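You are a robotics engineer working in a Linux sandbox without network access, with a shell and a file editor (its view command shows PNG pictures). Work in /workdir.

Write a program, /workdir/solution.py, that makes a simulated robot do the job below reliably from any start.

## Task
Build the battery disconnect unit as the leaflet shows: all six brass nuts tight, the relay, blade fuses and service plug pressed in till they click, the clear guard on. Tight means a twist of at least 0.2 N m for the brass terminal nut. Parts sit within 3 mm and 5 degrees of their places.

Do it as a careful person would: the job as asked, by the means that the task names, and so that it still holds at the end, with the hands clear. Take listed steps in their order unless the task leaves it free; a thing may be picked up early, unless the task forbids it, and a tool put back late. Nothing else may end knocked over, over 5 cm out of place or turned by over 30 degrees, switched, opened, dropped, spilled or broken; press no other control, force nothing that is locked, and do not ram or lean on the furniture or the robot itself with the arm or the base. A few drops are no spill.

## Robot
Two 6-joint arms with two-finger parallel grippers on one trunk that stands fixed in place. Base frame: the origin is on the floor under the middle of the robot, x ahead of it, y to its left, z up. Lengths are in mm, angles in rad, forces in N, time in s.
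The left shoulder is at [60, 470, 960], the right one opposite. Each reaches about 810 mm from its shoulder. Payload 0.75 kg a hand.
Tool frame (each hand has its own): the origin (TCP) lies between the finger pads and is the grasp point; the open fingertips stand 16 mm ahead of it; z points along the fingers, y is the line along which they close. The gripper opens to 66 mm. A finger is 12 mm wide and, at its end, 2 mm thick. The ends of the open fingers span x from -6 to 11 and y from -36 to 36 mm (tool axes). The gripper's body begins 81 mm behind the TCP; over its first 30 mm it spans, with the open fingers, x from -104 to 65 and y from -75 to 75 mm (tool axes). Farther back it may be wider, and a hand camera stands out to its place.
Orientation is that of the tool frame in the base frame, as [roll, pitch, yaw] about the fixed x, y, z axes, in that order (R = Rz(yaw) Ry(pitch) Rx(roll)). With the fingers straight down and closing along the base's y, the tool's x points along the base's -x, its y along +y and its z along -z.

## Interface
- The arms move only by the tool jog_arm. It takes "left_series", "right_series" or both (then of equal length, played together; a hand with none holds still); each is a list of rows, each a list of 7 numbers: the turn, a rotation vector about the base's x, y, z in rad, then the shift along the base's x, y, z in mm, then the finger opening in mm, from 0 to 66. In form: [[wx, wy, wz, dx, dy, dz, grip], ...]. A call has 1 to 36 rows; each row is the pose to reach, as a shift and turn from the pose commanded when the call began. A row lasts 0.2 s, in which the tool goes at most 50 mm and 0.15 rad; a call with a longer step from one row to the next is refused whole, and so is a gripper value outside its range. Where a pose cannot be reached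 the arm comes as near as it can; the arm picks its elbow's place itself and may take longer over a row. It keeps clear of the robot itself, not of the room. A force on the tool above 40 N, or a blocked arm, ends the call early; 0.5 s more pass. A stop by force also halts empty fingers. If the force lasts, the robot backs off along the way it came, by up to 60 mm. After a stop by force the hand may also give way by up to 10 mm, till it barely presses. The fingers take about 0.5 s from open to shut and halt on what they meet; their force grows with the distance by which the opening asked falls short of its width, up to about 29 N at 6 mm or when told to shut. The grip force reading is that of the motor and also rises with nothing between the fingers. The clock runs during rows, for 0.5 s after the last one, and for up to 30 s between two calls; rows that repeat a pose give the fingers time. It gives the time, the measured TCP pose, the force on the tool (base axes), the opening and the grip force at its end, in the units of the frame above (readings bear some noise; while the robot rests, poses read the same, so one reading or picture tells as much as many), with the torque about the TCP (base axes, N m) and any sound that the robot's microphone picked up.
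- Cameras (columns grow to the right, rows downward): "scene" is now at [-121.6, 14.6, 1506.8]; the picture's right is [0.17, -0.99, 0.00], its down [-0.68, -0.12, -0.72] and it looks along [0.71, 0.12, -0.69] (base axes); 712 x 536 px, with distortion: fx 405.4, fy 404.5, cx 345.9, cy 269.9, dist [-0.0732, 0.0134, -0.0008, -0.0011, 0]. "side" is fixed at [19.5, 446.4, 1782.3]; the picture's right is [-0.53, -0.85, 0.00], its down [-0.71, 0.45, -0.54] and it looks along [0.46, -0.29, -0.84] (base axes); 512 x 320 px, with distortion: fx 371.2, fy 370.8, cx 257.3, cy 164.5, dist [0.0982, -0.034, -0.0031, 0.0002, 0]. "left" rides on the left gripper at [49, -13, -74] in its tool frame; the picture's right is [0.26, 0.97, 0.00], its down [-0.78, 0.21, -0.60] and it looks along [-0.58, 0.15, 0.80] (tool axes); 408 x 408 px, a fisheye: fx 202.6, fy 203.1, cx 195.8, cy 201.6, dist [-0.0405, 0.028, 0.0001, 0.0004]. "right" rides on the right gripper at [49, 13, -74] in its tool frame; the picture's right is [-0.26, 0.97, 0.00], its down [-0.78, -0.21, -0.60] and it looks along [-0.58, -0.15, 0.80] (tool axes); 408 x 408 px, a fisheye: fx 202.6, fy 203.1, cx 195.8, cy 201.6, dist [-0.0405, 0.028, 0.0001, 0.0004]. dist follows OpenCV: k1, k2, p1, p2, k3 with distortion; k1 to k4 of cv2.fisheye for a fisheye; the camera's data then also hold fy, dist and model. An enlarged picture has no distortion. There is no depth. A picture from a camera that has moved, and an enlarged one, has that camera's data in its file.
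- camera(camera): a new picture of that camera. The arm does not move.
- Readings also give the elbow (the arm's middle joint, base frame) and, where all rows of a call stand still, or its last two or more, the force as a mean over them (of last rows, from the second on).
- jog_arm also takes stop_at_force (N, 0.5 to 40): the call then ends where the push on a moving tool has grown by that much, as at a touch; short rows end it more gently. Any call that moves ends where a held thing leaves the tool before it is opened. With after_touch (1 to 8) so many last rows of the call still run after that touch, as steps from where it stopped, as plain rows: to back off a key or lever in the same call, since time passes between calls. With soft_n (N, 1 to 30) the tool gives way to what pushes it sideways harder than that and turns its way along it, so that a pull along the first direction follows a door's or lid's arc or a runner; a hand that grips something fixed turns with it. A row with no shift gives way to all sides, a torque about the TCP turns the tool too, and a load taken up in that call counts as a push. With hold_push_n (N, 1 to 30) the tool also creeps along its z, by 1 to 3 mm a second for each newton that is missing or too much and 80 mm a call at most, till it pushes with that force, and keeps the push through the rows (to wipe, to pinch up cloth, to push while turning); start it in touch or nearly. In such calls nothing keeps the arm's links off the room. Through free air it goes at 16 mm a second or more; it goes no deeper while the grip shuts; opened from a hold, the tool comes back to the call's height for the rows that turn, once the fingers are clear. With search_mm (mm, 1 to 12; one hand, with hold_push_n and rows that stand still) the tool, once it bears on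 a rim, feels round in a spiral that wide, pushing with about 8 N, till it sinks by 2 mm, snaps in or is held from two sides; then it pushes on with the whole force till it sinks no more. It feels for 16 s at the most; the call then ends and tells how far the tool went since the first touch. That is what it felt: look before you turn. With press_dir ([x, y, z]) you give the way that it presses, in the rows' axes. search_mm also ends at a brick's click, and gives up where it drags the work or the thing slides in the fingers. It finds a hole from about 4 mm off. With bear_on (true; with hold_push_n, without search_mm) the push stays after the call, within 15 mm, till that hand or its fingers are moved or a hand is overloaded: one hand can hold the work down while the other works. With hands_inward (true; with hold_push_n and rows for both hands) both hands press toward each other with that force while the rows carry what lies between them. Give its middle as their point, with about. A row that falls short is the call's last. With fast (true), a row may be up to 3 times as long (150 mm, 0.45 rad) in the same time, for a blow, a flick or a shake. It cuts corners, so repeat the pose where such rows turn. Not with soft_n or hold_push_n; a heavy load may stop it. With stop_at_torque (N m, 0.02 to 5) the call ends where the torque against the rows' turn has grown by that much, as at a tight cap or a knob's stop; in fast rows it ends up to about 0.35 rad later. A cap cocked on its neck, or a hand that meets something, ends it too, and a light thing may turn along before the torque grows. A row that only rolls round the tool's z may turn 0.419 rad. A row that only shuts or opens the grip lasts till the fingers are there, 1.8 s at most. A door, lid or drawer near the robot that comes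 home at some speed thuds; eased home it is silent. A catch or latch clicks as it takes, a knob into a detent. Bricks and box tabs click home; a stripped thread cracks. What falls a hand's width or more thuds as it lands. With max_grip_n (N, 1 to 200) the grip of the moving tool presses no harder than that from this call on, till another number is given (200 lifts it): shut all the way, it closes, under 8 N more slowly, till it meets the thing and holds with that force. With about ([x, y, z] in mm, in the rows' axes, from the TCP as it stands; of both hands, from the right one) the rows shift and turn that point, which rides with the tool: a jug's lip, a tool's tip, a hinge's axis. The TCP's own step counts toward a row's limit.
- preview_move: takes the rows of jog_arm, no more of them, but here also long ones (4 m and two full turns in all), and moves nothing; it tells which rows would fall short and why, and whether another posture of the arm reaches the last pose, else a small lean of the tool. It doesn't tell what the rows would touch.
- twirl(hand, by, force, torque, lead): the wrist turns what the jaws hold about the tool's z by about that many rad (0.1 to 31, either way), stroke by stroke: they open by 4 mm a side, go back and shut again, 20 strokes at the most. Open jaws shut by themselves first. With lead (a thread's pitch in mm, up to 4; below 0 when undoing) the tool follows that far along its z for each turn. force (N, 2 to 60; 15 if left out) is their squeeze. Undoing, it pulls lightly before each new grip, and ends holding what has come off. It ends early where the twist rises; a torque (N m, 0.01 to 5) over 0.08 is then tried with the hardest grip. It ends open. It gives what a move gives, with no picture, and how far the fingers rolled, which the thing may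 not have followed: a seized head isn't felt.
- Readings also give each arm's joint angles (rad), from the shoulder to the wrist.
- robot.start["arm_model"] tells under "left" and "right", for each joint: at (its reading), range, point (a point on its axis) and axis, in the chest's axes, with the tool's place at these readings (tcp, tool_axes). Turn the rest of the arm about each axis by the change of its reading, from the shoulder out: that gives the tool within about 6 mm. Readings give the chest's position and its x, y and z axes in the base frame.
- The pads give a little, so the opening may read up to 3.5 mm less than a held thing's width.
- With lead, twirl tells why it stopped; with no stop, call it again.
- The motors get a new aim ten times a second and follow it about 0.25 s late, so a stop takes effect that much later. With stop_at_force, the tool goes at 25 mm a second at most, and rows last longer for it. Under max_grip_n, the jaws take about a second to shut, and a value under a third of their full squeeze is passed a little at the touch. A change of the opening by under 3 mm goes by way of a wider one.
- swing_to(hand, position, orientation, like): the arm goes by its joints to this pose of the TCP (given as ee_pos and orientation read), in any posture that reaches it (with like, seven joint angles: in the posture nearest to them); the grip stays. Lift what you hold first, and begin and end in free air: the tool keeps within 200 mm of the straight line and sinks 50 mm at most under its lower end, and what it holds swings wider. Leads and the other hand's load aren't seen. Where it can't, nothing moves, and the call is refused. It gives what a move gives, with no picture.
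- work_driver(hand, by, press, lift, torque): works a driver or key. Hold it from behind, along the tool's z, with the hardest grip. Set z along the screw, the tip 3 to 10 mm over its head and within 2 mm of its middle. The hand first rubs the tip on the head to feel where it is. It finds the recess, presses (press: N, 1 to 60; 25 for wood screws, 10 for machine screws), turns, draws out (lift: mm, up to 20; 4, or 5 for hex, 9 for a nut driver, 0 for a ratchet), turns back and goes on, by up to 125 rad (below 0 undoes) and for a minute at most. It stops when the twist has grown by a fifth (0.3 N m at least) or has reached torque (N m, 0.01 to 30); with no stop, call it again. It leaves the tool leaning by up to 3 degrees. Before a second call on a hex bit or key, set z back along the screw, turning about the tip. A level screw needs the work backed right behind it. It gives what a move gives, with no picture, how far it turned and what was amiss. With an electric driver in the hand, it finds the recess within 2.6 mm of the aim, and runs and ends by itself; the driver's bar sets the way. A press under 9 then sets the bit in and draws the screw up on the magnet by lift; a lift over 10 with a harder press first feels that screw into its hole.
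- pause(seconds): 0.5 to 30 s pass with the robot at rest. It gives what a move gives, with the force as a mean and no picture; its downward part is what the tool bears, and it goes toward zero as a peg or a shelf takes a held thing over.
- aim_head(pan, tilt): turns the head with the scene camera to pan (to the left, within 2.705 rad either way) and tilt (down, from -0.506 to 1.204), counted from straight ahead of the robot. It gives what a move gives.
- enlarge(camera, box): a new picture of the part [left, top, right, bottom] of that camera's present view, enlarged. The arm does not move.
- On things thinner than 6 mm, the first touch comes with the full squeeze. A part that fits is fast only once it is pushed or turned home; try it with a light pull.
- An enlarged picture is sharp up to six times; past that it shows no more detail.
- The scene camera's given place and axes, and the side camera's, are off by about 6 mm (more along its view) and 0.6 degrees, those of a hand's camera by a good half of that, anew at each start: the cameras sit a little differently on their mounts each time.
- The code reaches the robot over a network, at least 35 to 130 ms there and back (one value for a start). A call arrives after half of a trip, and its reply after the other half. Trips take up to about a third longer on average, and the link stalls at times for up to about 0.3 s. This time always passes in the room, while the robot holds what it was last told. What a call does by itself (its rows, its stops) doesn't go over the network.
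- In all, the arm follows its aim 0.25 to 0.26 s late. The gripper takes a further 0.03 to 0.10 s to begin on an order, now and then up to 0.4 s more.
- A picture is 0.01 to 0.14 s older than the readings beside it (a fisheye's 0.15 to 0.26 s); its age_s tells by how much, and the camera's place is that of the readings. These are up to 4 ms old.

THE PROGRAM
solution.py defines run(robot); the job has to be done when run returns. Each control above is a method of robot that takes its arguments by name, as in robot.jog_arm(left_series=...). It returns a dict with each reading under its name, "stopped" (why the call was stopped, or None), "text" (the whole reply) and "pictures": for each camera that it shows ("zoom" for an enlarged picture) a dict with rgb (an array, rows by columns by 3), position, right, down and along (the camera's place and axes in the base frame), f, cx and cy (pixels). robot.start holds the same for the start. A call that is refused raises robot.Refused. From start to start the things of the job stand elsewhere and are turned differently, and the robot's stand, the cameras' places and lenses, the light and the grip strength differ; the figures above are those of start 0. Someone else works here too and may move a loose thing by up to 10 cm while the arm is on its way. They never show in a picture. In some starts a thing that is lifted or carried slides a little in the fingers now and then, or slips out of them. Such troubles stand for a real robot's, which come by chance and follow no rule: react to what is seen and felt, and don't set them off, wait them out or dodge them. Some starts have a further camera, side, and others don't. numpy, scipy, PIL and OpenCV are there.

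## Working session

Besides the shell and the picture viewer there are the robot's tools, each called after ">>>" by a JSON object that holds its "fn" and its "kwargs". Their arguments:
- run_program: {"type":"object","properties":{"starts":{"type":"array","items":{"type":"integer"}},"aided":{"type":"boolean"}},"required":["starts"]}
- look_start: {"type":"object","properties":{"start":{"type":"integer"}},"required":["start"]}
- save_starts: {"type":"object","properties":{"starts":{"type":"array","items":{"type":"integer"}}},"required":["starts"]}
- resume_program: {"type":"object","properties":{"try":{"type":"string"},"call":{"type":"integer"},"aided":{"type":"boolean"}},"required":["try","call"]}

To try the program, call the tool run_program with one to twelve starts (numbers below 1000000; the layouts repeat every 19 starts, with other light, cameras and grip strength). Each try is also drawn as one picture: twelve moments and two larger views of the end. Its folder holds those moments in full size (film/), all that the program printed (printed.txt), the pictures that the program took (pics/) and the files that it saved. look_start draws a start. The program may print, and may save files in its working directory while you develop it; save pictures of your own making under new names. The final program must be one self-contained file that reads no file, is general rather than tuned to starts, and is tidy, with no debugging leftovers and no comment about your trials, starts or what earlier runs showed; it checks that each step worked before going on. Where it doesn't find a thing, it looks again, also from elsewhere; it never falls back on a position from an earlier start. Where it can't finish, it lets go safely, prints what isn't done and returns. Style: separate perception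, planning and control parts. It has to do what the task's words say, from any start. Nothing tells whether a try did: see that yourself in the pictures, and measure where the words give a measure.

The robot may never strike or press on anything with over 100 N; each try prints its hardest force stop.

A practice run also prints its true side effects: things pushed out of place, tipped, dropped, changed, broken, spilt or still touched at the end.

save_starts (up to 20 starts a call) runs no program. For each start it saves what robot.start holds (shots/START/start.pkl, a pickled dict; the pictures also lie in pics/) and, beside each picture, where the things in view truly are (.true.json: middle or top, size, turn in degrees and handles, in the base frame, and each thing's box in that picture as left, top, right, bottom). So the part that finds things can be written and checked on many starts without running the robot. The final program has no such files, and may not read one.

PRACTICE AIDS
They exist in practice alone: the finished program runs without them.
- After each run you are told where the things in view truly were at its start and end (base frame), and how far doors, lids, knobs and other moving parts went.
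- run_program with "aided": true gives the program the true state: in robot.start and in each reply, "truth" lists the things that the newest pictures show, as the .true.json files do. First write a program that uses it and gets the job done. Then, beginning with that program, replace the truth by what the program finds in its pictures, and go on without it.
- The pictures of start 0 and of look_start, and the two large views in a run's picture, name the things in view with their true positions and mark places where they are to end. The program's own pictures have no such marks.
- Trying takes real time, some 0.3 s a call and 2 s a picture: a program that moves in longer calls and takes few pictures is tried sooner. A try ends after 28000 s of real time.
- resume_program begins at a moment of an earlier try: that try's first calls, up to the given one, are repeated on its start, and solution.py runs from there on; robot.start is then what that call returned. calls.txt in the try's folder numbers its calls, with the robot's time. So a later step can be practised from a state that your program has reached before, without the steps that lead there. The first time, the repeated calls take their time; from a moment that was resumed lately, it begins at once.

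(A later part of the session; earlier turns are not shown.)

```bash
cd /workdir; cat src/a_geometry.py src/b_kinematics.py
```

```text
import functools
import itertools
import math

import cv2
import numpy as np
from scipy.spatial import ConvexHull
from scipy.spatial.transform import Rotation

# ----------------------------------------------------------------------------
# Geometry (lengths in mm, angles in rad, poses as 4 x 4 matrices)
# ----------------------------------------------------------------------------

DEG = math.pi / 180
UP = np.array([0.0, 0.0, 1.0])


def rot_x(a):
    c, s = math.cos(a), math.sin(a)
    return np.array([[1, 0, 0], [0, c, -s], [0, s, c]])


def rot_y(a):
    c, s = math.cos(a), math.sin(a)
    return np.array([[c, 0, s], [0, 1, 0], [-s, 0, c]])


def rot_z(a):
    c, s = math.cos(a), math.sin(a)
    return np.array([[c, -s, 0], [s, c, 0], [0, 0, 1]])


def rot_exp(w):
    return cv2.Rodrigues(np.asarray(w, float))[0]


def rot_log(R):
    return Rotation.from_matrix(R).as_rotvec()


def norm(v):
    return float(np.linalg.norm(v))


def unit(v):
    v = np.asarray(v, float)
    return v / np.maximum(np.linalg.norm(v, axis=-1, keepdims=True), 1e-12)


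def wrap(a):
    return (a + math.pi) % (2 * math.pi) - math.pi


def make_pose(R=None, p=None):
    T = np.eye(4)
    if R is not None:
        T[:3, :3] = R
    if p is not None:
        T[:3, 3] = p
    return T


def shift(x=0.0, y=0.0, z=0.0):
    return make_pose(None, (x, y, z))


def inverse(T):
    return make_pose(T[:3, :3].T, -T[:3, :3].T @ T[:3, 3])


def apply(T, points):
    return np.asarray(points, float) @ T[:3, :3].T + T[:3, 3]


def nudge(T, step):
    """The pose shifted by step[:3] and turned about its own origin by step[3:] (base axes)."""
    return make_pose(rot_exp(step[3:]) @ T[:3, :3], T[:3, 3] + step[:3])


def difference(T, S):
    """The step that nudges S into T."""
    return np.r_[T[:3, 3] - S[:3, 3], rot_log(T[:3, :3] @ S[:3, :3].T)]


def blend(S, T, share):
    return nudge(S, difference(T, S) * share)


def turned_about(T, R, point):
    return make_pose(R @ T[:3, :3], R @ (T[:3, 3] - point) + point)


def rotation_between(a, b):
    axis = np.cross(a, b)
    if norm(axis) < 1e-9:
        return np.eye(3) if a @ b > 0 else rot_exp(unit(np.cross(a, (0.6, 0.7, 0.4))) * math.pi)
    return rot_exp(unit(axis) * math.atan2(norm(axis), a @ b))


def yaw_of(T):
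    return math.atan2(T[1, 0], T[0, 0])


def tilt_of(T):
    return math.acos(max(-1.0, min(1.0, T[2, 2])))


# ----------------------------------------------------------------------------
# Shapes: every thing is a set of convex pieces
# ----------------------------------------------------------------------------

COLOURS = {
    "bench": (140, 160, 178), "mat": (80, 90, 105), "black": (22, 24, 28), "slate": (66, 72, 86),
    "white": (195, 200, 210), "cream": (180, 182, 170), "steel": (120, 130, 155), "brass": (150, 130, 40),
    "copper": (135, 82, 50), "orange": (200, 95, 30), "red": (160, 25, 35), "yellow": (200, 185, 30),
    "green": (35, 135, 60), "blue": (35, 85, 180), "hole": (0, 0, 0), "finger": (20, 20, 22), "clear": (100, 120, 145),
}
MATERIAL = {name: i for i, name in enumerate(COLOURS)}
MOST_PLANES = 28


class Piece:
    """The convex hull of some points. A mark is a flat piece painted on a face that looks along 'face'."""

    def __init__(self, points, material, face=None, edges=True):
        self.points = np.asarray(points, float)
        self.material = MATERIAL[material]
        self.face = None if face is None else np.asarray(face, float)
        self.has_edges = edges

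    def moved(self, R=np.eye(3), p=(0, 0, 0)):
        self.points = self.points @ R.T + p
        self.face = None if self.face is None else R @ self.face
        return self

    def hull(self):
        """Its planes, and its edges as (point, point, normal, normal)."""
        if self.face is not None:
            n = len(self.points)
            planes = self._planes(ConvexHull(np.vstack([self.points + 0.05 * self.face, self.points - 0.05 * self.face])))[0]
            return planes, [(i, (i + 1) % n, self.face, self.face) for i in range(n)]
        hull = ConvexHull(self.points)
        planes, index = self._planes(hull)
        edges = []
        for k, (simplex, neighbours) in enumerate(zip(hull.simplices, hull.neighbors)):
            for j, other in enumerate(neighbours):
                if index[k] < index[other]:
                    edges.append((simplex[j - 1], simplex[j - 2], planes[index[k], :3], planes[index[other], :3]))
        return planes, edges

    @staticmethod
    def _planes(hull):
        same = np.abs(hull.equations[:, None] - hull.equations[None]).max(-1) < 1e-5
        first, index = np.unique(same.argmax(1), return_inverse=True)
        return hull.equations[first], index


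def box(x, y, z, material, radius=0.0, edges=True):
    """A box between the given bounds, its edges rounded by radius."""
    low, high = np.array([x, y, z], float).T
    signs = np.array(list(itertools.product((-1, 1), repeat=3)))
    middle, half = (low + high) / 2, (high - low) / 2
    if not radius:
        return Piece(middle + signs * half, material, edges=edges)
    cuts = 0.586 * radius * (1 - np.eye(3))
    return Piece(np.vstack([middle + signs * (half - cut) for cut in cuts]), material, edges=edges)


def span(middle, size):
    return middle - size / 2, middle + size / 2


def ring(x, y, z, diameter, sides):
    a = np.arange(sides) * 2 * math.pi / sides
    r = diameter / 2 * (1 if sides == 12 else 1 + (math.pi / sides) ** 2 / 3)
    return np.c_[x + r * np.cos(a), y + r * np.sin(a), np.full(sides, z)]


def drum(x, y, z, diameter, material, top_diameter=None, sides=24):
    """An upright cylinder or cone."""
    return Piece(np.vstack([ring(x, y, z[0], diameter, sides), ring(x, y, z[1], top_diameter or diameter, sides)]), material)


def disc(x, y, z, diameter, material, facing=1):
    return Piece(ring(x, y, z, diameter, 16), material, face=UP * facing)


def patch(x, y, z, material, facing=1):
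    return Piece([(x[0], y[0], z), (x[1], y[0], z), (x[1], y[1], z), (x[0], y[1], z)], material, face=UP * facing)


class Shape:
    """Convex pieces in one frame, prepared for casting rays, finding edges and measuring gaps."""

    def __init__(self, pieces):
        self.pieces = pieces
        self.points = np.vstack([p.points for p in pieces])
        self.material = np.array([p.material for p in pieces])
        self.solid = np.array([p.face is None for p in pieces])
        self.opaque = self.material != MATERIAL["clear"]
        self.low = np.array([p.points.min(0) for p in pieces]) - 0.06
        self.high = np.array([p.points.max(0) for p in pieces]) + 0.06
        self.bounds = np.array([self.low.min(0), self.high.max(0)])
        self.middle = self.bounds.mean(0)
        self.hull = self.points[ConvexHull(self.points).vertices]
        self.radius = float(np.linalg.norm(self.points - self.middle, axis=1).max())
        self.planes = np.zeros((len(pieces), MOST_PLANES, 4), np.float32)
        ends, normals, owners, first = [], [], [], 0
        for k, piece in enumerate(pieces):
            planes, edges = piece.hull()
            self.planes[k] = planes[np.arange(MOST_PLANES) % len(planes)]
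            for i, j, a, b in edges if piece.has_edges else ():
                ends.append((first + i, first + j))
                normals.append((a, b))
                owners.append(k)
            first += len(piece.points)
        ends, owners = np.array(ends, int).reshape(-1, 2), np.array(owners, int)
        # Where two pieces of one material share an edge there is a seam, and nothing to see.
        keys = np.c_[np.round(self.points[ends].sum(1), 2), self.material[owners]]
        _, key, repeats = np.unique(keys, axis=0, return_inverse=True, return_counts=True)
        single = repeats[key.ravel()] == 1
        self.edge_ends, self.edge_owner = ends[single], owners[single]
        self.edge_normals = np.array(normals, float).reshape(-1, 2, 3)[single]
        self.edge_sharp = ((self.edge_normals[:, 0] * self.edge_normals[:, 1]).sum(1) < 0.55) | ~self.solid[self.edge_owner]

    def cast(self, origin, directions):
        """For each ray: how far it goes to the first piece (inf for none), and that piece."""
        far, which = np.full(len(directions), np.inf, np.float32), np.zeros(len(directions), np.int16)
        to_middle = (self.middle - origin).astype(directions.dtype)
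        along = directions @ to_middle
        near = np.flatnonzero((to_middle @ to_middle - along ** 2 < self.radius ** 2) & (along > -self.radius))
        for first in range(0, len(near), 3000):
            some = near[first:first + 3000]
            ray, t, piece = self._hits(origin, directions[some].astype(np.float32))
            far[some[ray]], which[some[ray]] = t, piece
        return far, which

    def _hits(self, origin, d):
        """Each meeting of a ray and a piece, the farthest first."""
        enter, leave = np.float32(0), np.float32(np.inf)
        for axis in range(3):
            scale = 1 / np.where(np.abs(d[:, axis, None]) < 1e-9, np.float32(1e-9), d[:, axis, None])
            a = scale * (self.low[:, axis] - origin[axis]).astype(np.float32)
            b = scale * (self.high[:, axis] - origin[axis]).astype(np.float32)
            enter, leave = np.maximum(enter, np.minimum(a, b)), np.minimum(leave, np.maximum(a, b))
        ray, piece = np.nonzero((enter <= leave) & self.opaque)
        slope = np.einsum("npk,nk->np", self.planes[piece, :, :3], d[ray])
        slope[np.abs(slope) < 1e-9] = 1e-9
        t = -(self.planes[:, :, :3] @ origin + self.planes[:, :, 3]).astype(np.float32)[piece] / slope
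        enter = np.where(slope < 0, t, 0).max(1)
        hit = np.flatnonzero(enter < np.where(slope > 0, t, np.inf).min(1))
        hit = hit[np.argsort(-enter[hit])]
        return ray[hit], enter[hit], piece[hit]

    def cloud(self):
        """Points along the edges of the solid pieces."""
        spacing, points = 2.5 if self.radius < 190 else 12.0, []
        for piece in itertools.compress(self.pieces, self.solid):
            for i, j, _, _ in piece.hull()[1]:
                a, b = piece.points[[i, j]]
                points.append(np.linspace(a, b, int(norm(b - a) / spacing) + 2))
        points = np.vstack([self.hull] + points)
        return points[np.unique(np.floor(points / (0.8 * spacing)), axis=0, return_index=True)[1]]

    def gap(self, points, limit):
        """How far each point lies outside the solid pieces (below 0 inside), up to limit."""
        result = np.full(len(points), float(limit))
        near = np.flatnonzero(((points > self.bounds[0] - limit) & (points < self.bounds[1] + limit)).all(1))
        if len(near):
            p, pieces = points[near], np.flatnonzero(self.solid)
            inside = ((p[:, None] > self.low[pieces] - limit) & (p[:, None] < self.high[pieces] + limit)).all(2)
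            point, piece = np.nonzero(inside)
            planes = self.planes[pieces[piece]]
            np.minimum.at(result, near[point], (np.einsum("npk,nk->np", planes[..., :3], p[point]) + planes[..., 3]).max(1))
        return result


class Frame:
    """A pose that is being estimated, with what is believed of it beforehand."""

    def __init__(self, pose):
        self.pose = pose.copy()
        self.belief = self.weight = self.covariance = None

    def expect(self, shift_mm, turn_rad, pose=None, axes=np.eye(3)):
        """Believe that it lies at this pose (its present one if left out), give or take so much along and about these axes."""
        self.belief, both = (self.pose if pose is None else pose).copy(), np.kron(np.eye(2), axes)
        self.weight = both @ np.diag(1 / np.r_[np.broadcast_to(shift_mm, 3), np.broadcast_to(turn_rad, 3)] ** 2) @ both.T
        return self


class Body(Frame):
    """A shape at a pose."""

    def __init__(self, shape, pose):
        super().__init__(pose)
        self.shape = shape

    def cast(self, origin, directions):
        R = self.pose[:3, :3]
        return self.shape.cast((origin - self.pose[:3, 3]) @ R, directions @ R.astype(directions.dtype))

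    def gap(self, points, limit):
        return self.shape.gap((points - self.pose[:3, 3]) @ self.pose[:3, :3], limit)

    def middle(self):
        return apply(self.pose, self.shape.middle)

    def corners(self):
        return apply(self.pose, self.shape.hull)

    def gap_to(self, other, limit):
        """The gap between two bodies, up to limit."""
        T = inverse(other.pose) @ self.pose
        for a, b, S in ((self, other, T), (other, self, inverse(T))):
            corners = apply(S, a.shape.hull)
            if (corners.min(0) > b.shape.bounds[1] + limit).any() or (corners.max(0) < b.shape.bounds[0] - limit).any():
                return limit
        return min(other.shape.gap(apply(T, self.shape.cloud), limit).min(), self.shape.gap(apply(inverse(T), other.shape.cloud), limit).min())


def cast_rays(bodies, origin, directions):
    """For each ray: the distance to the first thing, its material, and that thing's index (-1 for none)."""
    far = np.full(len(directions), np.inf)
    material, index = np.full(len(directions), MATERIAL["bench"]), np.full(len(directions), -1)
    for k, body in enumerate(bodies):
        t, piece = body.cast(origin, directions)
        nearer = t < far
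        far[nearer], material[nearer], index[nearer] = t[nearer], body.shape.material[piece[nearer]], k
    return far, material, index
from a_geometry import *  # build: drop

# ----------------------------------------------------------------------------
# Kinematics
# ----------------------------------------------------------------------------

SIDES = ("left", "right")
UPPER_ARM, ELBOW_OFFSET, FOREARM, WRIST_TO_TOOL = 300.0, 59.55, 300.0, 199.75
JOINT_RANGE = np.array([[-3.05, 3.05], [-1.81, 1.2217], [0.035, 3.1], [-3.05, 3.05], [-1.83, 2.199], [-3.054, 3.054]])


class Chain:
    """An arm's six joints: waist, shoulder, elbow, forearm roll, wrist pitch, wrist roll."""

    def __init__(self, side):
        self.sign = 1 if side == "right" else -1
        self.shoulder = np.array([60.0, -470.0 * self.sign, 960.0])

    def links(self, q):
        """The poses of the upper arm (at the shoulder), the forearm (at the wrist) and the tool."""
        upper = rot_z(self.sign * q[0]) @ rot_y(q[1])
        fore = upper @ rot_y(q[2]) @ rot_z(self.sign * q[3])
        tool = fore @ rot_y(q[4]) @ rot_z(self.sign * q[5])
        wrist = self.shoulder + upper @ (ELBOW_OFFSET, 0, UPPER_ARM) + FOREARM * fore[:, 2]
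        return make_pose(upper, self.shoulder), make_pose(fore, wrist), make_pose(tool, wrist + WRIST_TO_TOOL * tool[:, 2])

    def pose(self, q):
        return self.links(q)[2]

    def jacobian(self, q):
        upper, fore, tool = self.links(q)
        elbow, wrist = apply(upper, (ELBOW_OFFSET, 0, UPPER_ARM)), fore[:3, 3]
        axes = np.array([self.sign * UP, upper[:3, 1], upper[:3, 1], self.sign * fore[:3, 2], fore[:3, 1], self.sign * tool[:3, 2]])
        pivots = np.array([self.shoulder, self.shoulder, elbow, wrist, wrist, wrist])
        return np.vstack([np.cross(axes, tool[:3, 3] - pivots).T, axes.T])

    def solve(self, poses):
        """The joint angles (elbow up, wrist bent forward) for one pose or an array of poses."""
        R = poses[..., :3, :3]
        x, y, z = np.moveaxis(poses[..., :3, 3] - WRIST_TO_TOOL * R[..., 2] - self.shoulder, -1, 0)
        waist, out = np.arctan2(y, x), np.hypot(x, y)
        upper, kink = math.hypot(UPPER_ARM, ELBOW_OFFSET), math.atan2(ELBOW_OFFSET, UPPER_ARM)
        reach = np.clip(np.hypot(out, z), 50.0, upper + FOREARM)
        bend = np.arccos(np.clip((reach ** 2 - upper ** 2 - FOREARM ** 2) / (2 * upper * FOREARM), -1, 1))
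        shoulder = np.arctan2(out, z) - np.arctan2(FOREARM * np.sin(bend), upper + FOREARM * np.cos(bend)) - kink
        slope = (shoulder + bend + kink)[..., None]
        outward = np.cos(waist)[..., None] * R[..., 0, :] + np.sin(waist)[..., None] * R[..., 1, :]
        across = np.cos(waist)[..., None] * R[..., 1, :] - np.sin(waist)[..., None] * R[..., 0, :]
        under = np.cos(slope) * outward - np.sin(slope) * R[..., 2, :]
        along = np.sin(slope) * outward + np.cos(slope) * R[..., 2, :]
        return np.stack([self.sign * waist, shoulder, bend + kink, self.sign * np.arctan2(across[..., 2], under[..., 2]),
                         np.arccos(np.clip(along[..., 2], -1, 1)), self.sign * np.arctan2(along[..., 1], -along[..., 0])], -1)


def joint_slack(q):
    """How far (rad) postures are from the joints' limits, a stretched elbow and a straight wrist; below 0 they are of no use."""
    low = np.array([-2.0, -1.2, 0.55, -2.2, 0.22, JOINT_RANGE[5, 0] + 0.03])
    high = np.array([2.0, JOINT_RANGE[1, 1] - 0.025, 2.7, 2.2, JOINT_RANGE[4, 1] - 0.04, JOINT_RANGE[5, 1] - 0.03])
    return np.minimum(q - low, high - q).min(-1)


def tool_axes(tilt, heading, yaw):
    """A tool that points down, its x along yaw, then is tilted so that the fingers point toward heading."""
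    return rot_exp(tilt * np.array([math.sin(heading), -math.cos(heading), 0])) @ rot_z(yaw) @ rot_x(math.pi)


class Calibration:
    """What the readings of one arm leave out: offsets of its joints, of its foot and of its camera on the hand."""

    SPREAD = np.r_[np.array([1.2, 0.6, 0.5, 2.5, 1.5, 3.0]) * DEG, [8.0] * 3, [0.7 * DEG] * 3, [2.0] * 3, [0.3 * DEG] * 3]
    SCATTER = np.r_[[0.3] * 3, [0.07 * DEG] * 3]

    def __init__(self, chain, camera):
        """camera: the camera's stated pose in the tool frame."""
        self.chain, self.camera = chain, camera
        self.offsets = np.zeros(18)
        self.covariance = np.diag(self.SPREAD ** 2)
        self.sightings = []

    def foot(self, offsets=None):
        step = (self.offsets if offsets is None else offsets)[6:12]
        return nudge(shift(*self.chain.shoulder), step) @ shift(*-self.chain.shoulder)

    def links(self, q):
        foot = self.foot()
        return [foot @ link for link in self.chain.links(q + self.offsets[:6])]

    def pose(self, q):
        """Where the tool truly is at the joint readings q."""
        return self.links(q)[2]

    def solve(self, poses):
        """The joint readings at which the tool truly is at these poses."""
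        return self.chain.solve(inverse(self.foot()) @ poses) - self.offsets[:6]

    def mount(self):
        """The camera's true pose in the tool frame."""
        return nudge(self.camera, self.offsets[12:])

    def _eye(self, q, offsets):
        return self.foot(offsets) @ self.chain.pose(q + offsets[:6]) @ nudge(self.camera, offsets[12:])

    def _slopes(self, q):
        eye = self._eye(q, self.offsets)
        steps = np.diag(self.SPREAD * 1e-3)
        return eye, np.array([difference(self._eye(q, self.offsets + step), eye) for step in steps]).T / np.diag(steps)

    def doubt(self, q):
        """The covariance of the camera's pose at the joint readings q."""
        J = self._slopes(q)[1]
        return J @ self.covariance @ J.T + np.diag(self.SCATTER ** 2)

    def learn(self, q, eye, covariance):
        """Takes in that the camera was seen to be at the pose eye. Sightings that disagree with the rest count little."""
        self.sightings.append((q, eye, np.linalg.inv(covariance + np.diag(self.SCATTER ** 2))))
        for doubting in (False, False, True, True, True):
            H = np.diag(1 / self.SPREAD ** 2)
            b = -H @ self.offsets
            for angles, seen, weight in self.sightings:
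                expected, J = self._slopes(angles)
                miss = difference(seen, expected)
                weight = weight / (1 + doubting * (miss @ weight @ miss) / 15)
                H, b = H + J.T @ weight @ J, b + J.T @ weight @ miss
            self.covariance = np.linalg.inv(H)
            self.offsets = self.offsets + self.covariance @ b

    def misses(self):
        return np.array([difference(seen, self._eye(q, self.offsets)) for q, seen, _ in self.sightings])
```

```bash
cd /workdir; cat src/c_fitting.py
```

```text
from a_geometry import *  # build: drop

# ----------------------------------------------------------------------------
# Perception: fitting shapes to the edges in pictures
# ----------------------------------------------------------------------------

LOG_COLOURS = np.log(np.array(list(COLOURS.values()), float) + 12)
PROFILE = 12    # an edge is sought this many steps to either side
PEAKS = 4       # candidates kept for each edge point


class Picture:
    """A picture with its lens. Its camera rides on a frame, at the pose 'mount' in it."""

    def __init__(self, shot, frame=None, mount=None):
        self.rgb = np.asarray(shot["rgb"])
        self.size = np.array(self.rgb.shape[1::-1])
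        self.focal = np.array([shot["f"], shot.get("fy", shot["f"])], float)
        self.centre = np.array([shot["cx"], shot["cy"]], float) - 0.5
        self.model = shot.get("model")
        self.dist = np.asarray(shot.get("dist", np.zeros(5)), float)
        self.frame = frame or Frame(self.stated_pose(shot))
        self.mount = np.eye(4) if mount is None else mount
        self._blurred = {}

    @staticmethod
    def stated_pose(shot):
        u, _, v = np.linalg.svd(np.array([shot["right"], shot["down"], shot["along"]], float).T)
        return make_pose(u @ v, shot["position"])

    @property
    def pose(self):
        return self.frame.pose @ self.mount

    def project(self, points):
        """Pixels of points in the base frame."""
        p = apply(inverse(self.pose), points)
        if self.model == "fisheye":
            r = np.maximum(np.hypot(p[..., 0], p[..., 1]), 1e-9)
            a = np.arctan2(r, p[..., 2])
            xy = p[..., :2] * (a * np.polyval(np.r_[self.dist[::-1], 1], a * a) / r)[..., None]
        else:
            xy = p[..., :2] / np.maximum(p[..., 2:], 1.0)
            if self.model:
                k1, k2, p1, p2, k3 = self.dist
                x, y = xy[..., 0], xy[..., 1]
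                r2 = np.minimum(x * x + y * y, 2.0)
                k = 1 + r2 * (k1 + r2 * (k2 + r2 * k3))
                xy = np.stack([x * k + 2 * p1 * x * y + p2 * (r2 + 2 * x * x), y * k + p1 * (r2 + 2 * y * y) + 2 * p2 * x * y], -1)
        return xy * self.focal + self.centre

    def rays(self, pixels):
        """Directions, in the base frame, of the rays through pixels."""
        xy = (np.asarray(pixels, float).reshape(-1, 2) - self.centre) / self.focal
        if self.model == "fisheye":
            r = np.maximum(np.linalg.norm(xy, axis=1), 1e-9)
            a = r
            for _ in range(6):
                a = r / np.polyval(np.r_[self.dist[::-1], 1], a * a)
            d = np.c_[xy * (np.sin(a) / r)[:, None], np.cos(a)]
        else:
            if self.model:
                xy = cv2.undistortPoints(xy[:, None], np.eye(3), self.dist)[:, 0]
            d = unit(np.c_[xy, np.ones(len(xy))])
        return d @ self.pose[:3, :3].T

    def on_level(self, pixels, z):
        """Where the rays through pixels meet the height z."""
        d, origin = self.rays(pixels), self.pose[:3, 3]
        return origin + d * ((z - origin[2]) / np.minimum(d[:, 2], -1e-3))[:, None]

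    def contains(self, pixels, margin=0.0):
        inside = ((pixels > margin) & (pixels < self.size - 1 - margin)).all(-1)
        if self.model == "fisheye":
            inside &= np.linalg.norm((pixels - self.centre) / self.focal, axis=-1) < 0.95
        return inside

    def sample(self, pixels, step=1):
        """Colours at pixels (rows x columns x 2), smoothed to suit samples that lie step apart."""
        if step not in self._blurred:
            self._blurred[step] = cv2.GaussianBlur(self.rgb, (0, 0), 0.5 * step) if step > 1 else self.rgb
        return cv2.remap(self._blurred[step], pixels.astype(np.float32), None, cv2.INTER_LINEAR,
                         borderMode=cv2.BORDER_REPLICATE).astype(np.float32)


class Edges:
    """Points on the visible edges of one body in one picture, and the picture's edges near each."""

    def __init__(self, picture, body, scene, step, most=400):
        self.picture, self.body, self.step = picture, body, step
        self._choose(scene, most)
        self.count = len(self.local)
        if self.count:
            self._search()

    def _choose(self, scene, most):
        picture, shape, T = self.picture, self.body.shape, self.body.pose
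        eye = picture.pose[:3, 3]
        ends = shape.points[shape.edge_ends]
        sight = unit(apply(inverse(T), eye) - ends.mean(1))
        facing = np.einsum("ekj,ej->ek", shape.edge_normals, sight)
        edge = np.flatnonzero(((facing[:, 0] > 0) != (facing[:, 1] > 0)) | (shape.edge_sharp & (facing.max(1) > 0.05)))
        # Long edges are cut up, so that only what lies in the picture uses up samples.
        cuts = np.ceil(np.linalg.norm(ends[edge, 1] - ends[edge, 0], axis=1) / 12).astype(int)
        start = (np.arange(cuts.sum()) - np.repeat(np.cumsum(cuts) - cuts, cuts)) / np.repeat(cuts, cuts)
        edge, width = np.repeat(edge, cuts), 1 / np.repeat(cuts, cuts)
        way = ends[edge, 1] - ends[edge, 0]
        a = picture.project(apply(T, ends[edge, 0] + way * start[:, None]))
        b = picture.project(apply(T, ends[edge, 0] + way * (start + width)[:, None]))
        length = np.linalg.norm(b - a, axis=1) * picture.contains((a + b) / 2)
        length *= np.where(width < 0.2, 0.5, 1.0)
        total = np.cumsum(length)
        count = int(min(1.5 * most, total[-1] / (2.5 * self.step))) if len(total) else 0
        self.local = np.zeros((0, 3))
        if count < 1:
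            return
        at = (np.arange(count) + 0.5) * total[-1] / count
        k = np.searchsorted(total, at)
        share = start[k] + width[k] * (1 - (total[k] - at) / length[k])
        edge, tangent = edge[k], unit(b[k] - a[k])
        local = ends[edge, 0] + way[k] * share[:, None]
        pixels = picture.project(apply(T, local))
        normal = np.c_[-tangent[:, 1], tangent[:, 0]]
        lifted = apply(T, local + 0.15 * unit(shape.edge_normals[edge].sum(1))) - eye
        beside = np.vstack([pixels - 1.5 * self.step * normal, pixels + 1.5 * self.step * normal])
        far, material, _ = cast_rays(scene, eye, np.vstack([unit(lifted), picture.rays(beside)]))
        distance = np.linalg.norm(lifted, axis=1)
        sides = material[count:].reshape(2, count)
        keep = (far[:count] > distance - 0.3) & picture.contains(pixels, 4 * self.step)
        keep &= (sides != MATERIAL["black"]).any(0)
        keep &= ~((sides == MATERIAL["finger"]) & (far[count:].reshape(2, count) < distance)).any(0)
        self.edge, self.share, self.local = edge[keep], share[keep], local[keep]
        self.pixels, self.normal, self.sides = pixels[keep], normal[keep], sides[:, keep]
        self.noise = np.hypot(0.35 * self.step, 0.12 * picture.focal[0] / distance[keep])

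    def _search(self):
        reach = PROFILE + 3
        line = self.pixels[:, None] + np.arange(-reach, reach + 1)[None, :, None] * self.step * self.normal[:, None]
        along = (self.normal[:, ::-1] * (1, -1) * self.step)[:, None]
        colour = sum(self.picture.sample(line + k * along, self.step) for k in (-1, 0, 1)) / 3
        slope = np.linalg.norm(colour[:, 2:] - colour[:, :-2], axis=2)
        before, here, after = slope[:, 1:-3], slope[:, 2:-2], slope[:, 3:-1]
        logs = np.log(colour + 12)
        change = (logs[:, 4:-2] + logs[:, 5:-1] - logs[:, 2:-4] - logs[:, 1:-5]) / 2
        seen_light = change.mean(2)
        seen_hue = change - seen_light[..., None]
        wanted = LOG_COLOURS[self.sides[1]] - LOG_COLOURS[self.sides[0]]
        light = wanted.mean(1)
        hue = wanted - light[:, None]
        light = np.sign(light) * np.clip(np.abs(light) - 0.45, 0, 0.6)
        size = np.hypot(light, np.linalg.norm(hue, axis=1))
        known = (size > 0.2) & (self.sides != MATERIAL["hole"]).all(0)
        signed = (seen_light * light[:, None] + np.einsum("npk,nk->np", seen_hue, hue)) / np.maximum(size, 1e-6)[:, None]
        strength = np.maximum(np.where(known[:, None], signed, np.linalg.norm(change, axis=2) * 0.6) - 0.03, 0)
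        self.worth = np.where(known, 1.0, 0.5)
        score = strength / (strength + 0.15) * here / (here + 6) * ((here > before) & (here >= after))
        score *= self.picture.contains(line[:, 3:-3], 2)
        best = np.argsort(-score, axis=1)[:, :PEAKS]
        fine = 0.5 * (after - before) / np.maximum(2 * here - before - after, 1e-6)
        self.offsets = (best - PROFILE + np.clip(np.take_along_axis(fine, best, 1), -0.5, 0.5)) * self.step
        self.scores = np.take_along_axis(score, best, 1)

    def moved(self):
        """How far each point has gone along its normal since it was chosen, in pixels."""
        return ((self.picture.project(apply(self.body.pose, self.local)) - self.pixels) * self.normal).sum(1)

    def gradients(self):
        """The points in the base frame, and the pixels that each goes along its normal for each mm."""
        points = apply(self.body.pose, self.local)
        pixels = self.picture.project(points[None] + 0.1 * np.vstack([np.zeros(3), np.eye(3)])[:, None])
        return points, (((pixels[1:] - pixels[0]) * self.normal).sum(2) / 0.1).T

    def match(self, moved, width):
        """For each point, the miss to its likeliest candidate, and how well that one fits (0 to 1)."""
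        miss = self.offsets - moved[:, None]
        fit = self.scores * np.exp(-0.5 * (miss / (width * self.noise[:, None])) ** 2)
        best = fit.argmax(1)[:, None]
        return np.take_along_axis(miss, best, 1)[:, 0], np.take_along_axis(fit, best, 1)[:, 0]

    def support(self):
        """The worth of the points that lie on an edge of the picture, and the worth of all of them."""
        if not self.count:
            return 0.0, 0.0
        return float(self.match(self.moved(), 2.0)[1] @ self.worth), float(self.worth.sum())


class Fit:
    """Moves the free frames (bodies, cameras) till the bodies' edges lie on those of the pictures."""

    SHARE = 0.25    # neighbouring edge points err alike, so each counts as a part of a measurement

    def __init__(self, pairs, free, scene, most=400):
        """pairs: (picture, body); scene: the bodies that may hide edges, or a function that gives them for a picture."""
        self.pairs, self.free, self.most = pairs, free, most
        self.scene = scene if callable(scene) else lambda picture: scene
        self.edges = []
        self.prior = np.zeros((6 * len(free),) * 2)
        for k, frame in enumerate(free):
            self.prior[6 * k:6 * k + 6, 6 * k:6 * k + 6] = frame.weight

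    def run(self, steps=(2, 1), search=False):
        for k, step in enumerate(steps):
            self.edges = [e for e in (Edges(p, b, self.scene(p), step, self.most) for p, b in self.pairs) if e.count]
            if not self.edges:
                break
            searched = search and k == 0
            if searched:
                self._search()
            self._descend((5, 3, 2) if searched else (12, 8, 5, 3, 2) if k == 0 else (6, 4, 2.5, 2))
        return self

    def quality(self, body=None, picture=None):
        """The share of edge points that were found, and how many there are."""
        chosen = [e.support() for e in self.edges if body in (None, e.body) and picture in (None, e.picture)]
        found, total = np.sum(chosen, 0) if chosen else (0, 0)
        return found / max(total, 1e-6), total

    def _jacobian(self, edges):
        points, g = edges.gradients()
        J = np.zeros((edges.count, len(self.prior)))
        for k, frame in enumerate(self.free):
            sign = (frame is edges.body) - (frame is edges.picture.frame)
            if sign:
                J[:, 6 * k:6 * k + 6] = sign * np.c_[g, np.cross(points - frame.pose[:3, 3], g)]
        return J

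    def _strain(self):
        return np.concatenate([difference(f.belief, f.pose) for f in self.free])

    def _move(self, step):
        for k, frame in enumerate(self.free):
            frame.pose = nudge(frame.pose, step[6 * k:6 * k + 6])

    def _search(self, tries=500):
        """Draws poses from the belief, and narrows down on those under which most edges are found."""
        random = np.random.default_rng(0)
        J = np.vstack([self._jacobian(e) / e.step for e in self.edges])
        offsets = np.vstack([e.offsets / e.step for e in self.edges])
        scores = np.vstack([e.scores * e.worth[:, None] for e in self.edges])
        some = np.linspace(0, len(J) - 1, min(len(J), 250)).astype(int)
        J, offsets, scores = J[some], offsets[some], scores[some]
        grid = np.arange(-2 * PROFILE - 4, 2 * PROFILE + 5) / 2
        root = np.linalg.cholesky(np.linalg.inv(self.prior))
        strain, parents = self._strain(), np.zeros((1, len(root)))
        for spread, width in ((1.0, 2.0), (0.5, 1.5), (0.25, 1.0), (0.12, 0.8)):
            table = (scores[:, None] * np.exp(-0.5 * ((offsets[:, None] - grid[None, :, None]) / width) ** 2)).max(2)
            steps = parents[random.integers(len(parents), size=tries)] + spread * random.standard_normal((tries, len(root))) @ root.T
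            steps = np.vstack([parents, steps])
            cell = np.clip(np.rint(2 * (steps @ J.T - grid[0])).astype(int), 0, len(grid) - 1)
            merit = table[np.arange(len(J)), cell].mean(1) - 0.003 * (((steps - strain) @ self.prior) * (steps - strain)).sum(1)
            parents = steps[np.argsort(-merit)[:12]]
        self._move(parents[0])

    def _descend(self, widths):
        jacobians = [self._jacobian(e) for e in self.edges]
        moved = [e.moved() for e in self.edges]
        strain, step = self._strain(), np.zeros(len(self.prior))
        for width in np.repeat(widths, 2):
            H, b = self.prior.copy(), self.prior @ (strain - step)
            for edges, J, start in zip(self.edges, jacobians, moved):
                miss, fit = edges.match(start + J @ step, width)
                w = self.SHARE * edges.worth * fit / (edges.noise * max(1, width / 3)) ** 2
                H += (J * w[:, None]).T @ J
                b += J.T @ (w * miss)
            step += np.linalg.solve(H, b)
        self._move(step)
        covariance = np.linalg.inv(H)
        for k, frame in enumerate(self.free):
            frame.covariance = covariance[6 * k:6 * k + 6, 6 * k:6 * k + 6]
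```

```bash
cd /workdir; cat src/d_models.py
```

```text
from a_geometry import *  # build: drop

# ----------------------------------------------------------------------------
# The things of the job, as the leaflet shows them
# ----------------------------------------------------------------------------
# The chassis' frame: x to the right, y to the back, z up from the bench.

FLOOR = 16.0                        # the top of the chassis' plate
POST_X, POST_Y = (-95.0, 0.0, 95.0), (0.0, 72.0)
POST_TOP, STUD_TOP = (62.2, 59.2, 59.2), (75.2, 75.2, 72.2)
BAR = 3.0                           # the thickness of a terminal bar
SOCKET_Y = -75.0
FUSE_X = {"yellow": 14.0, "green": 40.0, "blue": 66.0}
MAT = 8.0                           # the thickness of a kit's mat


def chassis_pieces():
    pieces = [box(span(0, 256.5), span(0, 209.5), (-3.8, 11), "steel"), box(span(0, 267.6), span(0, 217.6), (11, FLOOR), "black", 1.5)]
    pieces += [box(span(0, 267.6), y, (13, 25.8), "black", 1.5) for y in ((-37, -32), (103.8, 108.8))]
    pieces += [box(span(x, 5), (-37, 108.8), (13, 25.8), "black", 1.5) for x in (-131.3, 131.3)]
    for y, colour in zip(POST_Y, ("white", "red")):
        for x, top, stud in zip(POST_X, POST_TOP, STUD_TOP):
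            pieces += [drum(x, y, (FLOOR, 25.9), 24.3, colour), drum(x, y, (25.9, 31.3), 24.3, colour, 19.5),
                       drum(x, y, (31.3, top - 13.7), 19.5, colour), drum(x, y, (top - 13.7, top - 7.2), 19.5, colour, 24.3),
                       drum(x, y, (top - 7.2, top), 24.3, colour), disc(x, y, top, 17.7, "brass"),
                       drum(x, y, (top, stud), 6.8, "steel", sides=16)]
    pieces += [box(span(x, 15.4), span(36, 13.4), (FLOOR, 41.6), "slate") for x in (-112.1, 112.1)]
    pieces += [box(span(-26, 29.5), span(SOCKET_Y, 29.5), (FLOOR, 31.5), "slate"), patch(span(-26, 7.2), span(SOCKET_Y, 19.1), 31.5, "hole")]
    for colour, x in FUSE_X.items():
        pieces += [box(span(x, 13.7), span(SOCKET_Y, 32.5), (FLOOR, 31.5), "slate"), patch(span(x, 4.1), span(SOCKET_Y, 23.2), 31.5, "hole"),
                   patch(span(x, 14), span(-99, 10), FLOOR, colour)]
    pieces += [box(span(108, 27.9), span(SOCKET_Y, 51.9), (FLOOR, 35.5), "orange"), patch(span(108, 11), span(SOCKET_Y, 37), 35.5, "hole")]
    return pieces + [drum(x, SOCKET_Y, (FLOOR, 26.4), 2.6, "steel", sides=8) for x in (-122.1, -62.1)]


def left_tray_pieces():
    holders = [box(span(x, 23.4), span(y, 9.6), (MAT, 23.2), "black") for x in (-80, 80) for y in (-26.3, -12.7)]
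    return [box(span(0, 278.5), span(0, 329.5), (-3, MAT), "mat", 2.0)] + holders


def right_tray_pieces():
    pieces = [box(span(0, 279), span(0, 330.3), (-3, MAT), "mat", 2.6)]
    for x in (-104, -32, 32, 104):
        pieces += [box(span(x, 7.6), span(40.7, 29.4), (MAT, 22.3), "black")]
        pieces += [box(span(x, 7.6), span(y, 4.6), (22.3, 25.3), "black") for y in (28.3, 53.1)]
    pieces += [box(span(0, 33.8), span(-34.7, 33.8), (MAT, 21.6), "black"), box(span(80, 29.7), span(-34.7, 55.7), (MAT, 26.7), "black")]
    return pieces + [box(span(x, 17.8), span(-109.7, 35.7), (MAT, 21.6), "black") for x in (-70, 0, 70)]


def drilled_bar(length, width, z, material, pitch=95.0, bore=9.5):
    holes = [disc(x, 0, level, bore, "hole", facing) for x in span(0, pitch) for level, facing in zip(z, (-1, 1))]
    return [box(span(0, length), span(0, width), z, material)] + holes


def contactor_pieces():
    return [drum(0, 0, (0, 36.2), 41.3, "black"), drum(0, 0, (36.2, 50), 41.5, "cream")] + drilled_bar(118.7, 19.5, (44, 47), "copper")


def sensor_pieces():
    pieces = [box(span(0, 39.4), span(0, 29.8), span(0, 22), "blue", 2.0), patch(span(0, 16.1), span(0, 10.4), 11, "black")]
    return pieces + drilled_bar(118.7, 19.7, span(-3.8, BAR), "copper")


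def main_fuse_pieces():
    rings = (((-5.4, 5.4), 25.8, "red"), ((-25.8, -17.3), 26.1, "steel"), ((-17.3, -5.4), 25.6, "white"),
             ((5.4, 17.3), 25.6, "white"), ((17.3, 25.8), 26.1, "steel"))
    return [drum(0, 0, *r).moved(rot_y(math.pi / 2)) for r in rings] + drilled_bar(118.6, 19.7, span(0, BAR), "steel")


def nut_pieces():
    return [drum(0, 0, (5, 16), 27.7, "brass", sides=12), drum(0, 0, (0, 5), 17, "steel"), disc(0, 0, 16, 8.6, "hole"), disc(0, 0, 0, 8.6, "hole", -1)]


def resistor_pieces():
    return [box(span(0, 47.8), span(0, 13.7), (2, 17.4), "brass")] + drilled_bar(72, 17.9, (0, 2), "brass", 60.0, 5.8)


def blades(thickness, inner, outer, length, material):
    return [box(span(0, thickness), y, (0, length), material) for y in ((-outer, -inner), (inner, outer))]


def relay_pieces():
    pieces = [box(span(0, 27.7), span(0, 27.7), (10.8, 37), "white", 2.2), patch(span(0, 18), span(0, 18), 37, "black")]
    return pieces + blades(6, 1.5, 8.7, 10.8, "steel")


def blade_fuse_pieces(colour):
    pieces = [box(span(0, 7.2), span(0, 28.7), (11.8, 30.2), colour), box(span(0, 8.2), span(0, 28.8), (30.2, 33.8), colour)]
    return pieces + blades(2.6, 2.9, 10.8, 11.8, "steel")


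def plug_pieces():
    pieces = [box(span(0, 23.7), span(0, 47.6), (15.8, 35.8), "orange", 3.2), box(span(0, 13.8), span(0, 39.5), (32.8, 55.8), "orange", 3.2)]
    slots = [Piece([(x, y, z) for y, z in ((-11.7, 43), (11.7, 43), (11.7, 49), (-11.7, 49))], "black", face=(np.sign(x), 0, 0)) for x in span(0, 13.8)]
    return pieces + slots + blades(9.8, 4.3, 17.9, 15.8, "copper")


def barrier_pieces():
    return [box(span(0, 223.7), span(0, 3), (0, 64), "cream")]


def guard_top_pieces():
    signs = [Piece([(s * 58.1, s * 14.9, 73.9), (s * 92, s * 14.9, 73.9), (s * 75, -s * 14.9, 73.9)], "yellow", face=UP) for s in (-1, 1)]
    return signs + [box(span(0, 69.6), span(0, 16), (73.6, 94), "orange", 3.0)]


def guard_pieces():
    pieces = guard_top_pieces() + [box(span(0, 254), span(0, 134), (71, 73.8), "clear", edges=False)]
    for z, material, thickness in (((11.5, 16.6), "orange", 0.2), ((67.6, 72.6), "orange", 0.2), ((0, 71), "clear", 3.0)):
        for s in (-1, 1):
            pieces += [box(span(0, 254.9), sorted((s * 67.5, s * (67.5 - thickness))), z, material, edges=material != "clear"),
                       box(sorted((s * 127.45, s * (127.45 - thickness))), span(0, 135), z, material, edges=material != "clear")]
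    return pieces


def finger_pieces(side):
    """A finger of the shut hand, in the tool frame. The inner faces meet at the tips and part toward the palm."""
    sections = ((16, -2.5, 8.5, 0, 1.5), (-40, -23, 23, 6.3, 27), (-53, -27, 31, 7.8, 28), (-60, -25, 31, 8, 28), (-74, -18, 23, 8, 28))
    return [Piece([(x, side * y, z) for z, x0, x1, y0, y1 in pair for x in (x0, x1) for y in (y0, y1)], "finger", edges=False)
            for pair in zip(sections, sections[1:])]


def palm_pieces(side):
    """The rest of the hand: the rail, the wrist, the big camera on its bracket and the small camera."""
    boxes = (((-34, 34), (-76, 76), (-98, -76)), ((-32, 32), (-30, 30), (-215, -98)), ((-104, -30), (-23, 23), (-130, -81)),
             ((32, 66), span(13 if side == "right" else -13, 26), (-98, -66)))
    return [box(*bounds, material, edges=False) for bounds, material in zip(boxes, ["finger"] * 3 + ["clear"])]


FINGER_SHAPES = {side: Shape(finger_pieces(side)) for side in (-1, 1)}
PALM_SHAPES = {side: Shape(palm_pieces(side)) for side in ("left", "right")}
FOREARM_SHAPE = Shape([box((-35, 35), (-45, 45), (-320, 30), "finger", edges=False)])
UPPER_ARM_SHAPE = Shape([box((-35, 35), (-45, 45), (0, 320), "finger", edges=False), box((0, 95), (-45, 45), (265, 335), "finger", edges=False)])


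def hand_bodies(side, T, opening):
    return [Body(PALM_SHAPES[side], T)] + [Body(shape, T @ shift(y=s * opening / 2)) for s, shape in FINGER_SHAPES.items()]


HALF_TURN = rot_z(math.pi)
X_AXIS, Y_AXIS = np.eye(3)[:2]


class Kind:
    """A kind of thing.

    marks: the materials by which it is sought, each with the radius in which it shows.
    turns: the rotations that leave it as it is.  level: it only ever stands upright.
    plain: the pieces that show their colours plainly, if not all do.
    """

    def __init__(self, name, pieces, marks=(), count=1, turns=(HALF_TURN,), level=False, plain=None):
        self.name, self.shape, self.marks, self.count, self.level = name, Shape(pieces), marks, count, level
        self.plain = Shape(plain) if plain else self.shape
        self.turns = np.array([np.eye(3), *turns])

    def look_alikes(self, T):
        """Other poses in which its main piece has the same outline."""
        low, high = self.shape.low[0], self.shape.high[0]
        flips = [rot_x(math.pi), rot_y(math.pi)] + [rot_z(math.pi / 2)] * (abs((high - low) @ (1, -1, 0)) < 1)
        known, poses = list(self.turns), []
        for R in flips:
            if not self.level and min(norm(R - turn) for turn in known) > 0.1:
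                known += list(R @ self.turns)
                poses.append(T @ turned_about(np.eye(4), R, (low + high) / 2))
        return poses

    def off(self, T, S):
        """How far two of its poses are apart (mm and rad), allowing for its symmetry."""
        cosine = (np.einsum("ij,sij->s", T[:3, :3], S[:3, :3] @ self.turns).max() - 1) / 2
        return norm(apply(T, self.shape.middle) - apply(S, self.shape.middle)), math.acos(np.clip(cosine, -1, 1))


CHASSIS = Kind("chassis", chassis_pieces(), (("orange", 12), ("red", 90)), turns=(), level=True)
TRAYS = (Kind("left mat", left_tray_pieces()), Kind("right mat", right_tray_pieces()))
CONTACTOR = Kind("contactor", contactor_pieces(), (("cream", 10), ("copper", 30), ("black", 25)), count=2)
SENSOR = Kind("current sensor", sensor_pieces(), (("blue", 10), ("copper", 30)))
MAIN_FUSE = Kind("main fuse", main_fuse_pieces(), (("red", 6), ("white", 12)), turns=(HALF_TURN, rot_x(math.pi), rot_y(math.pi)))
NUT = Kind("nut", nut_pieces(), (("brass", 7),), count=6, turns=[rot_z(k * 30 * DEG) for k in range(1, 12)])
BARRIER = Kind("barrier plate", barrier_pieces(), (("cream", 22),), level=True)
RELAY = Kind("relay", relay_pieces(), (("white", 10), ("black", 14)))
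RESISTOR = Kind("resistor", resistor_pieces(), (("brass", 10),))
BLADE_FUSES = [Kind(colour + " blade fuse", blade_fuse_pieces(colour), ((colour, 7),)) for colour in FUSE_X]
GUARD = Kind("guard", guard_pieces(), (("orange", 12), ("yellow", 70)), level=True, plain=guard_top_pieces())
PLUG = Kind("service plug", plug_pieces(), (("orange", 12),))
PARTS = [CONTACTOR, SENSOR, MAIN_FUSE, NUT, BARRIER, RELAY, RESISTOR, *BLADE_FUSES, GUARD, PLUG]


class Thing(Body):
    def __init__(self, kind, pose):
        super().__init__(kind.shape, pose)
        self.kind = kind
```

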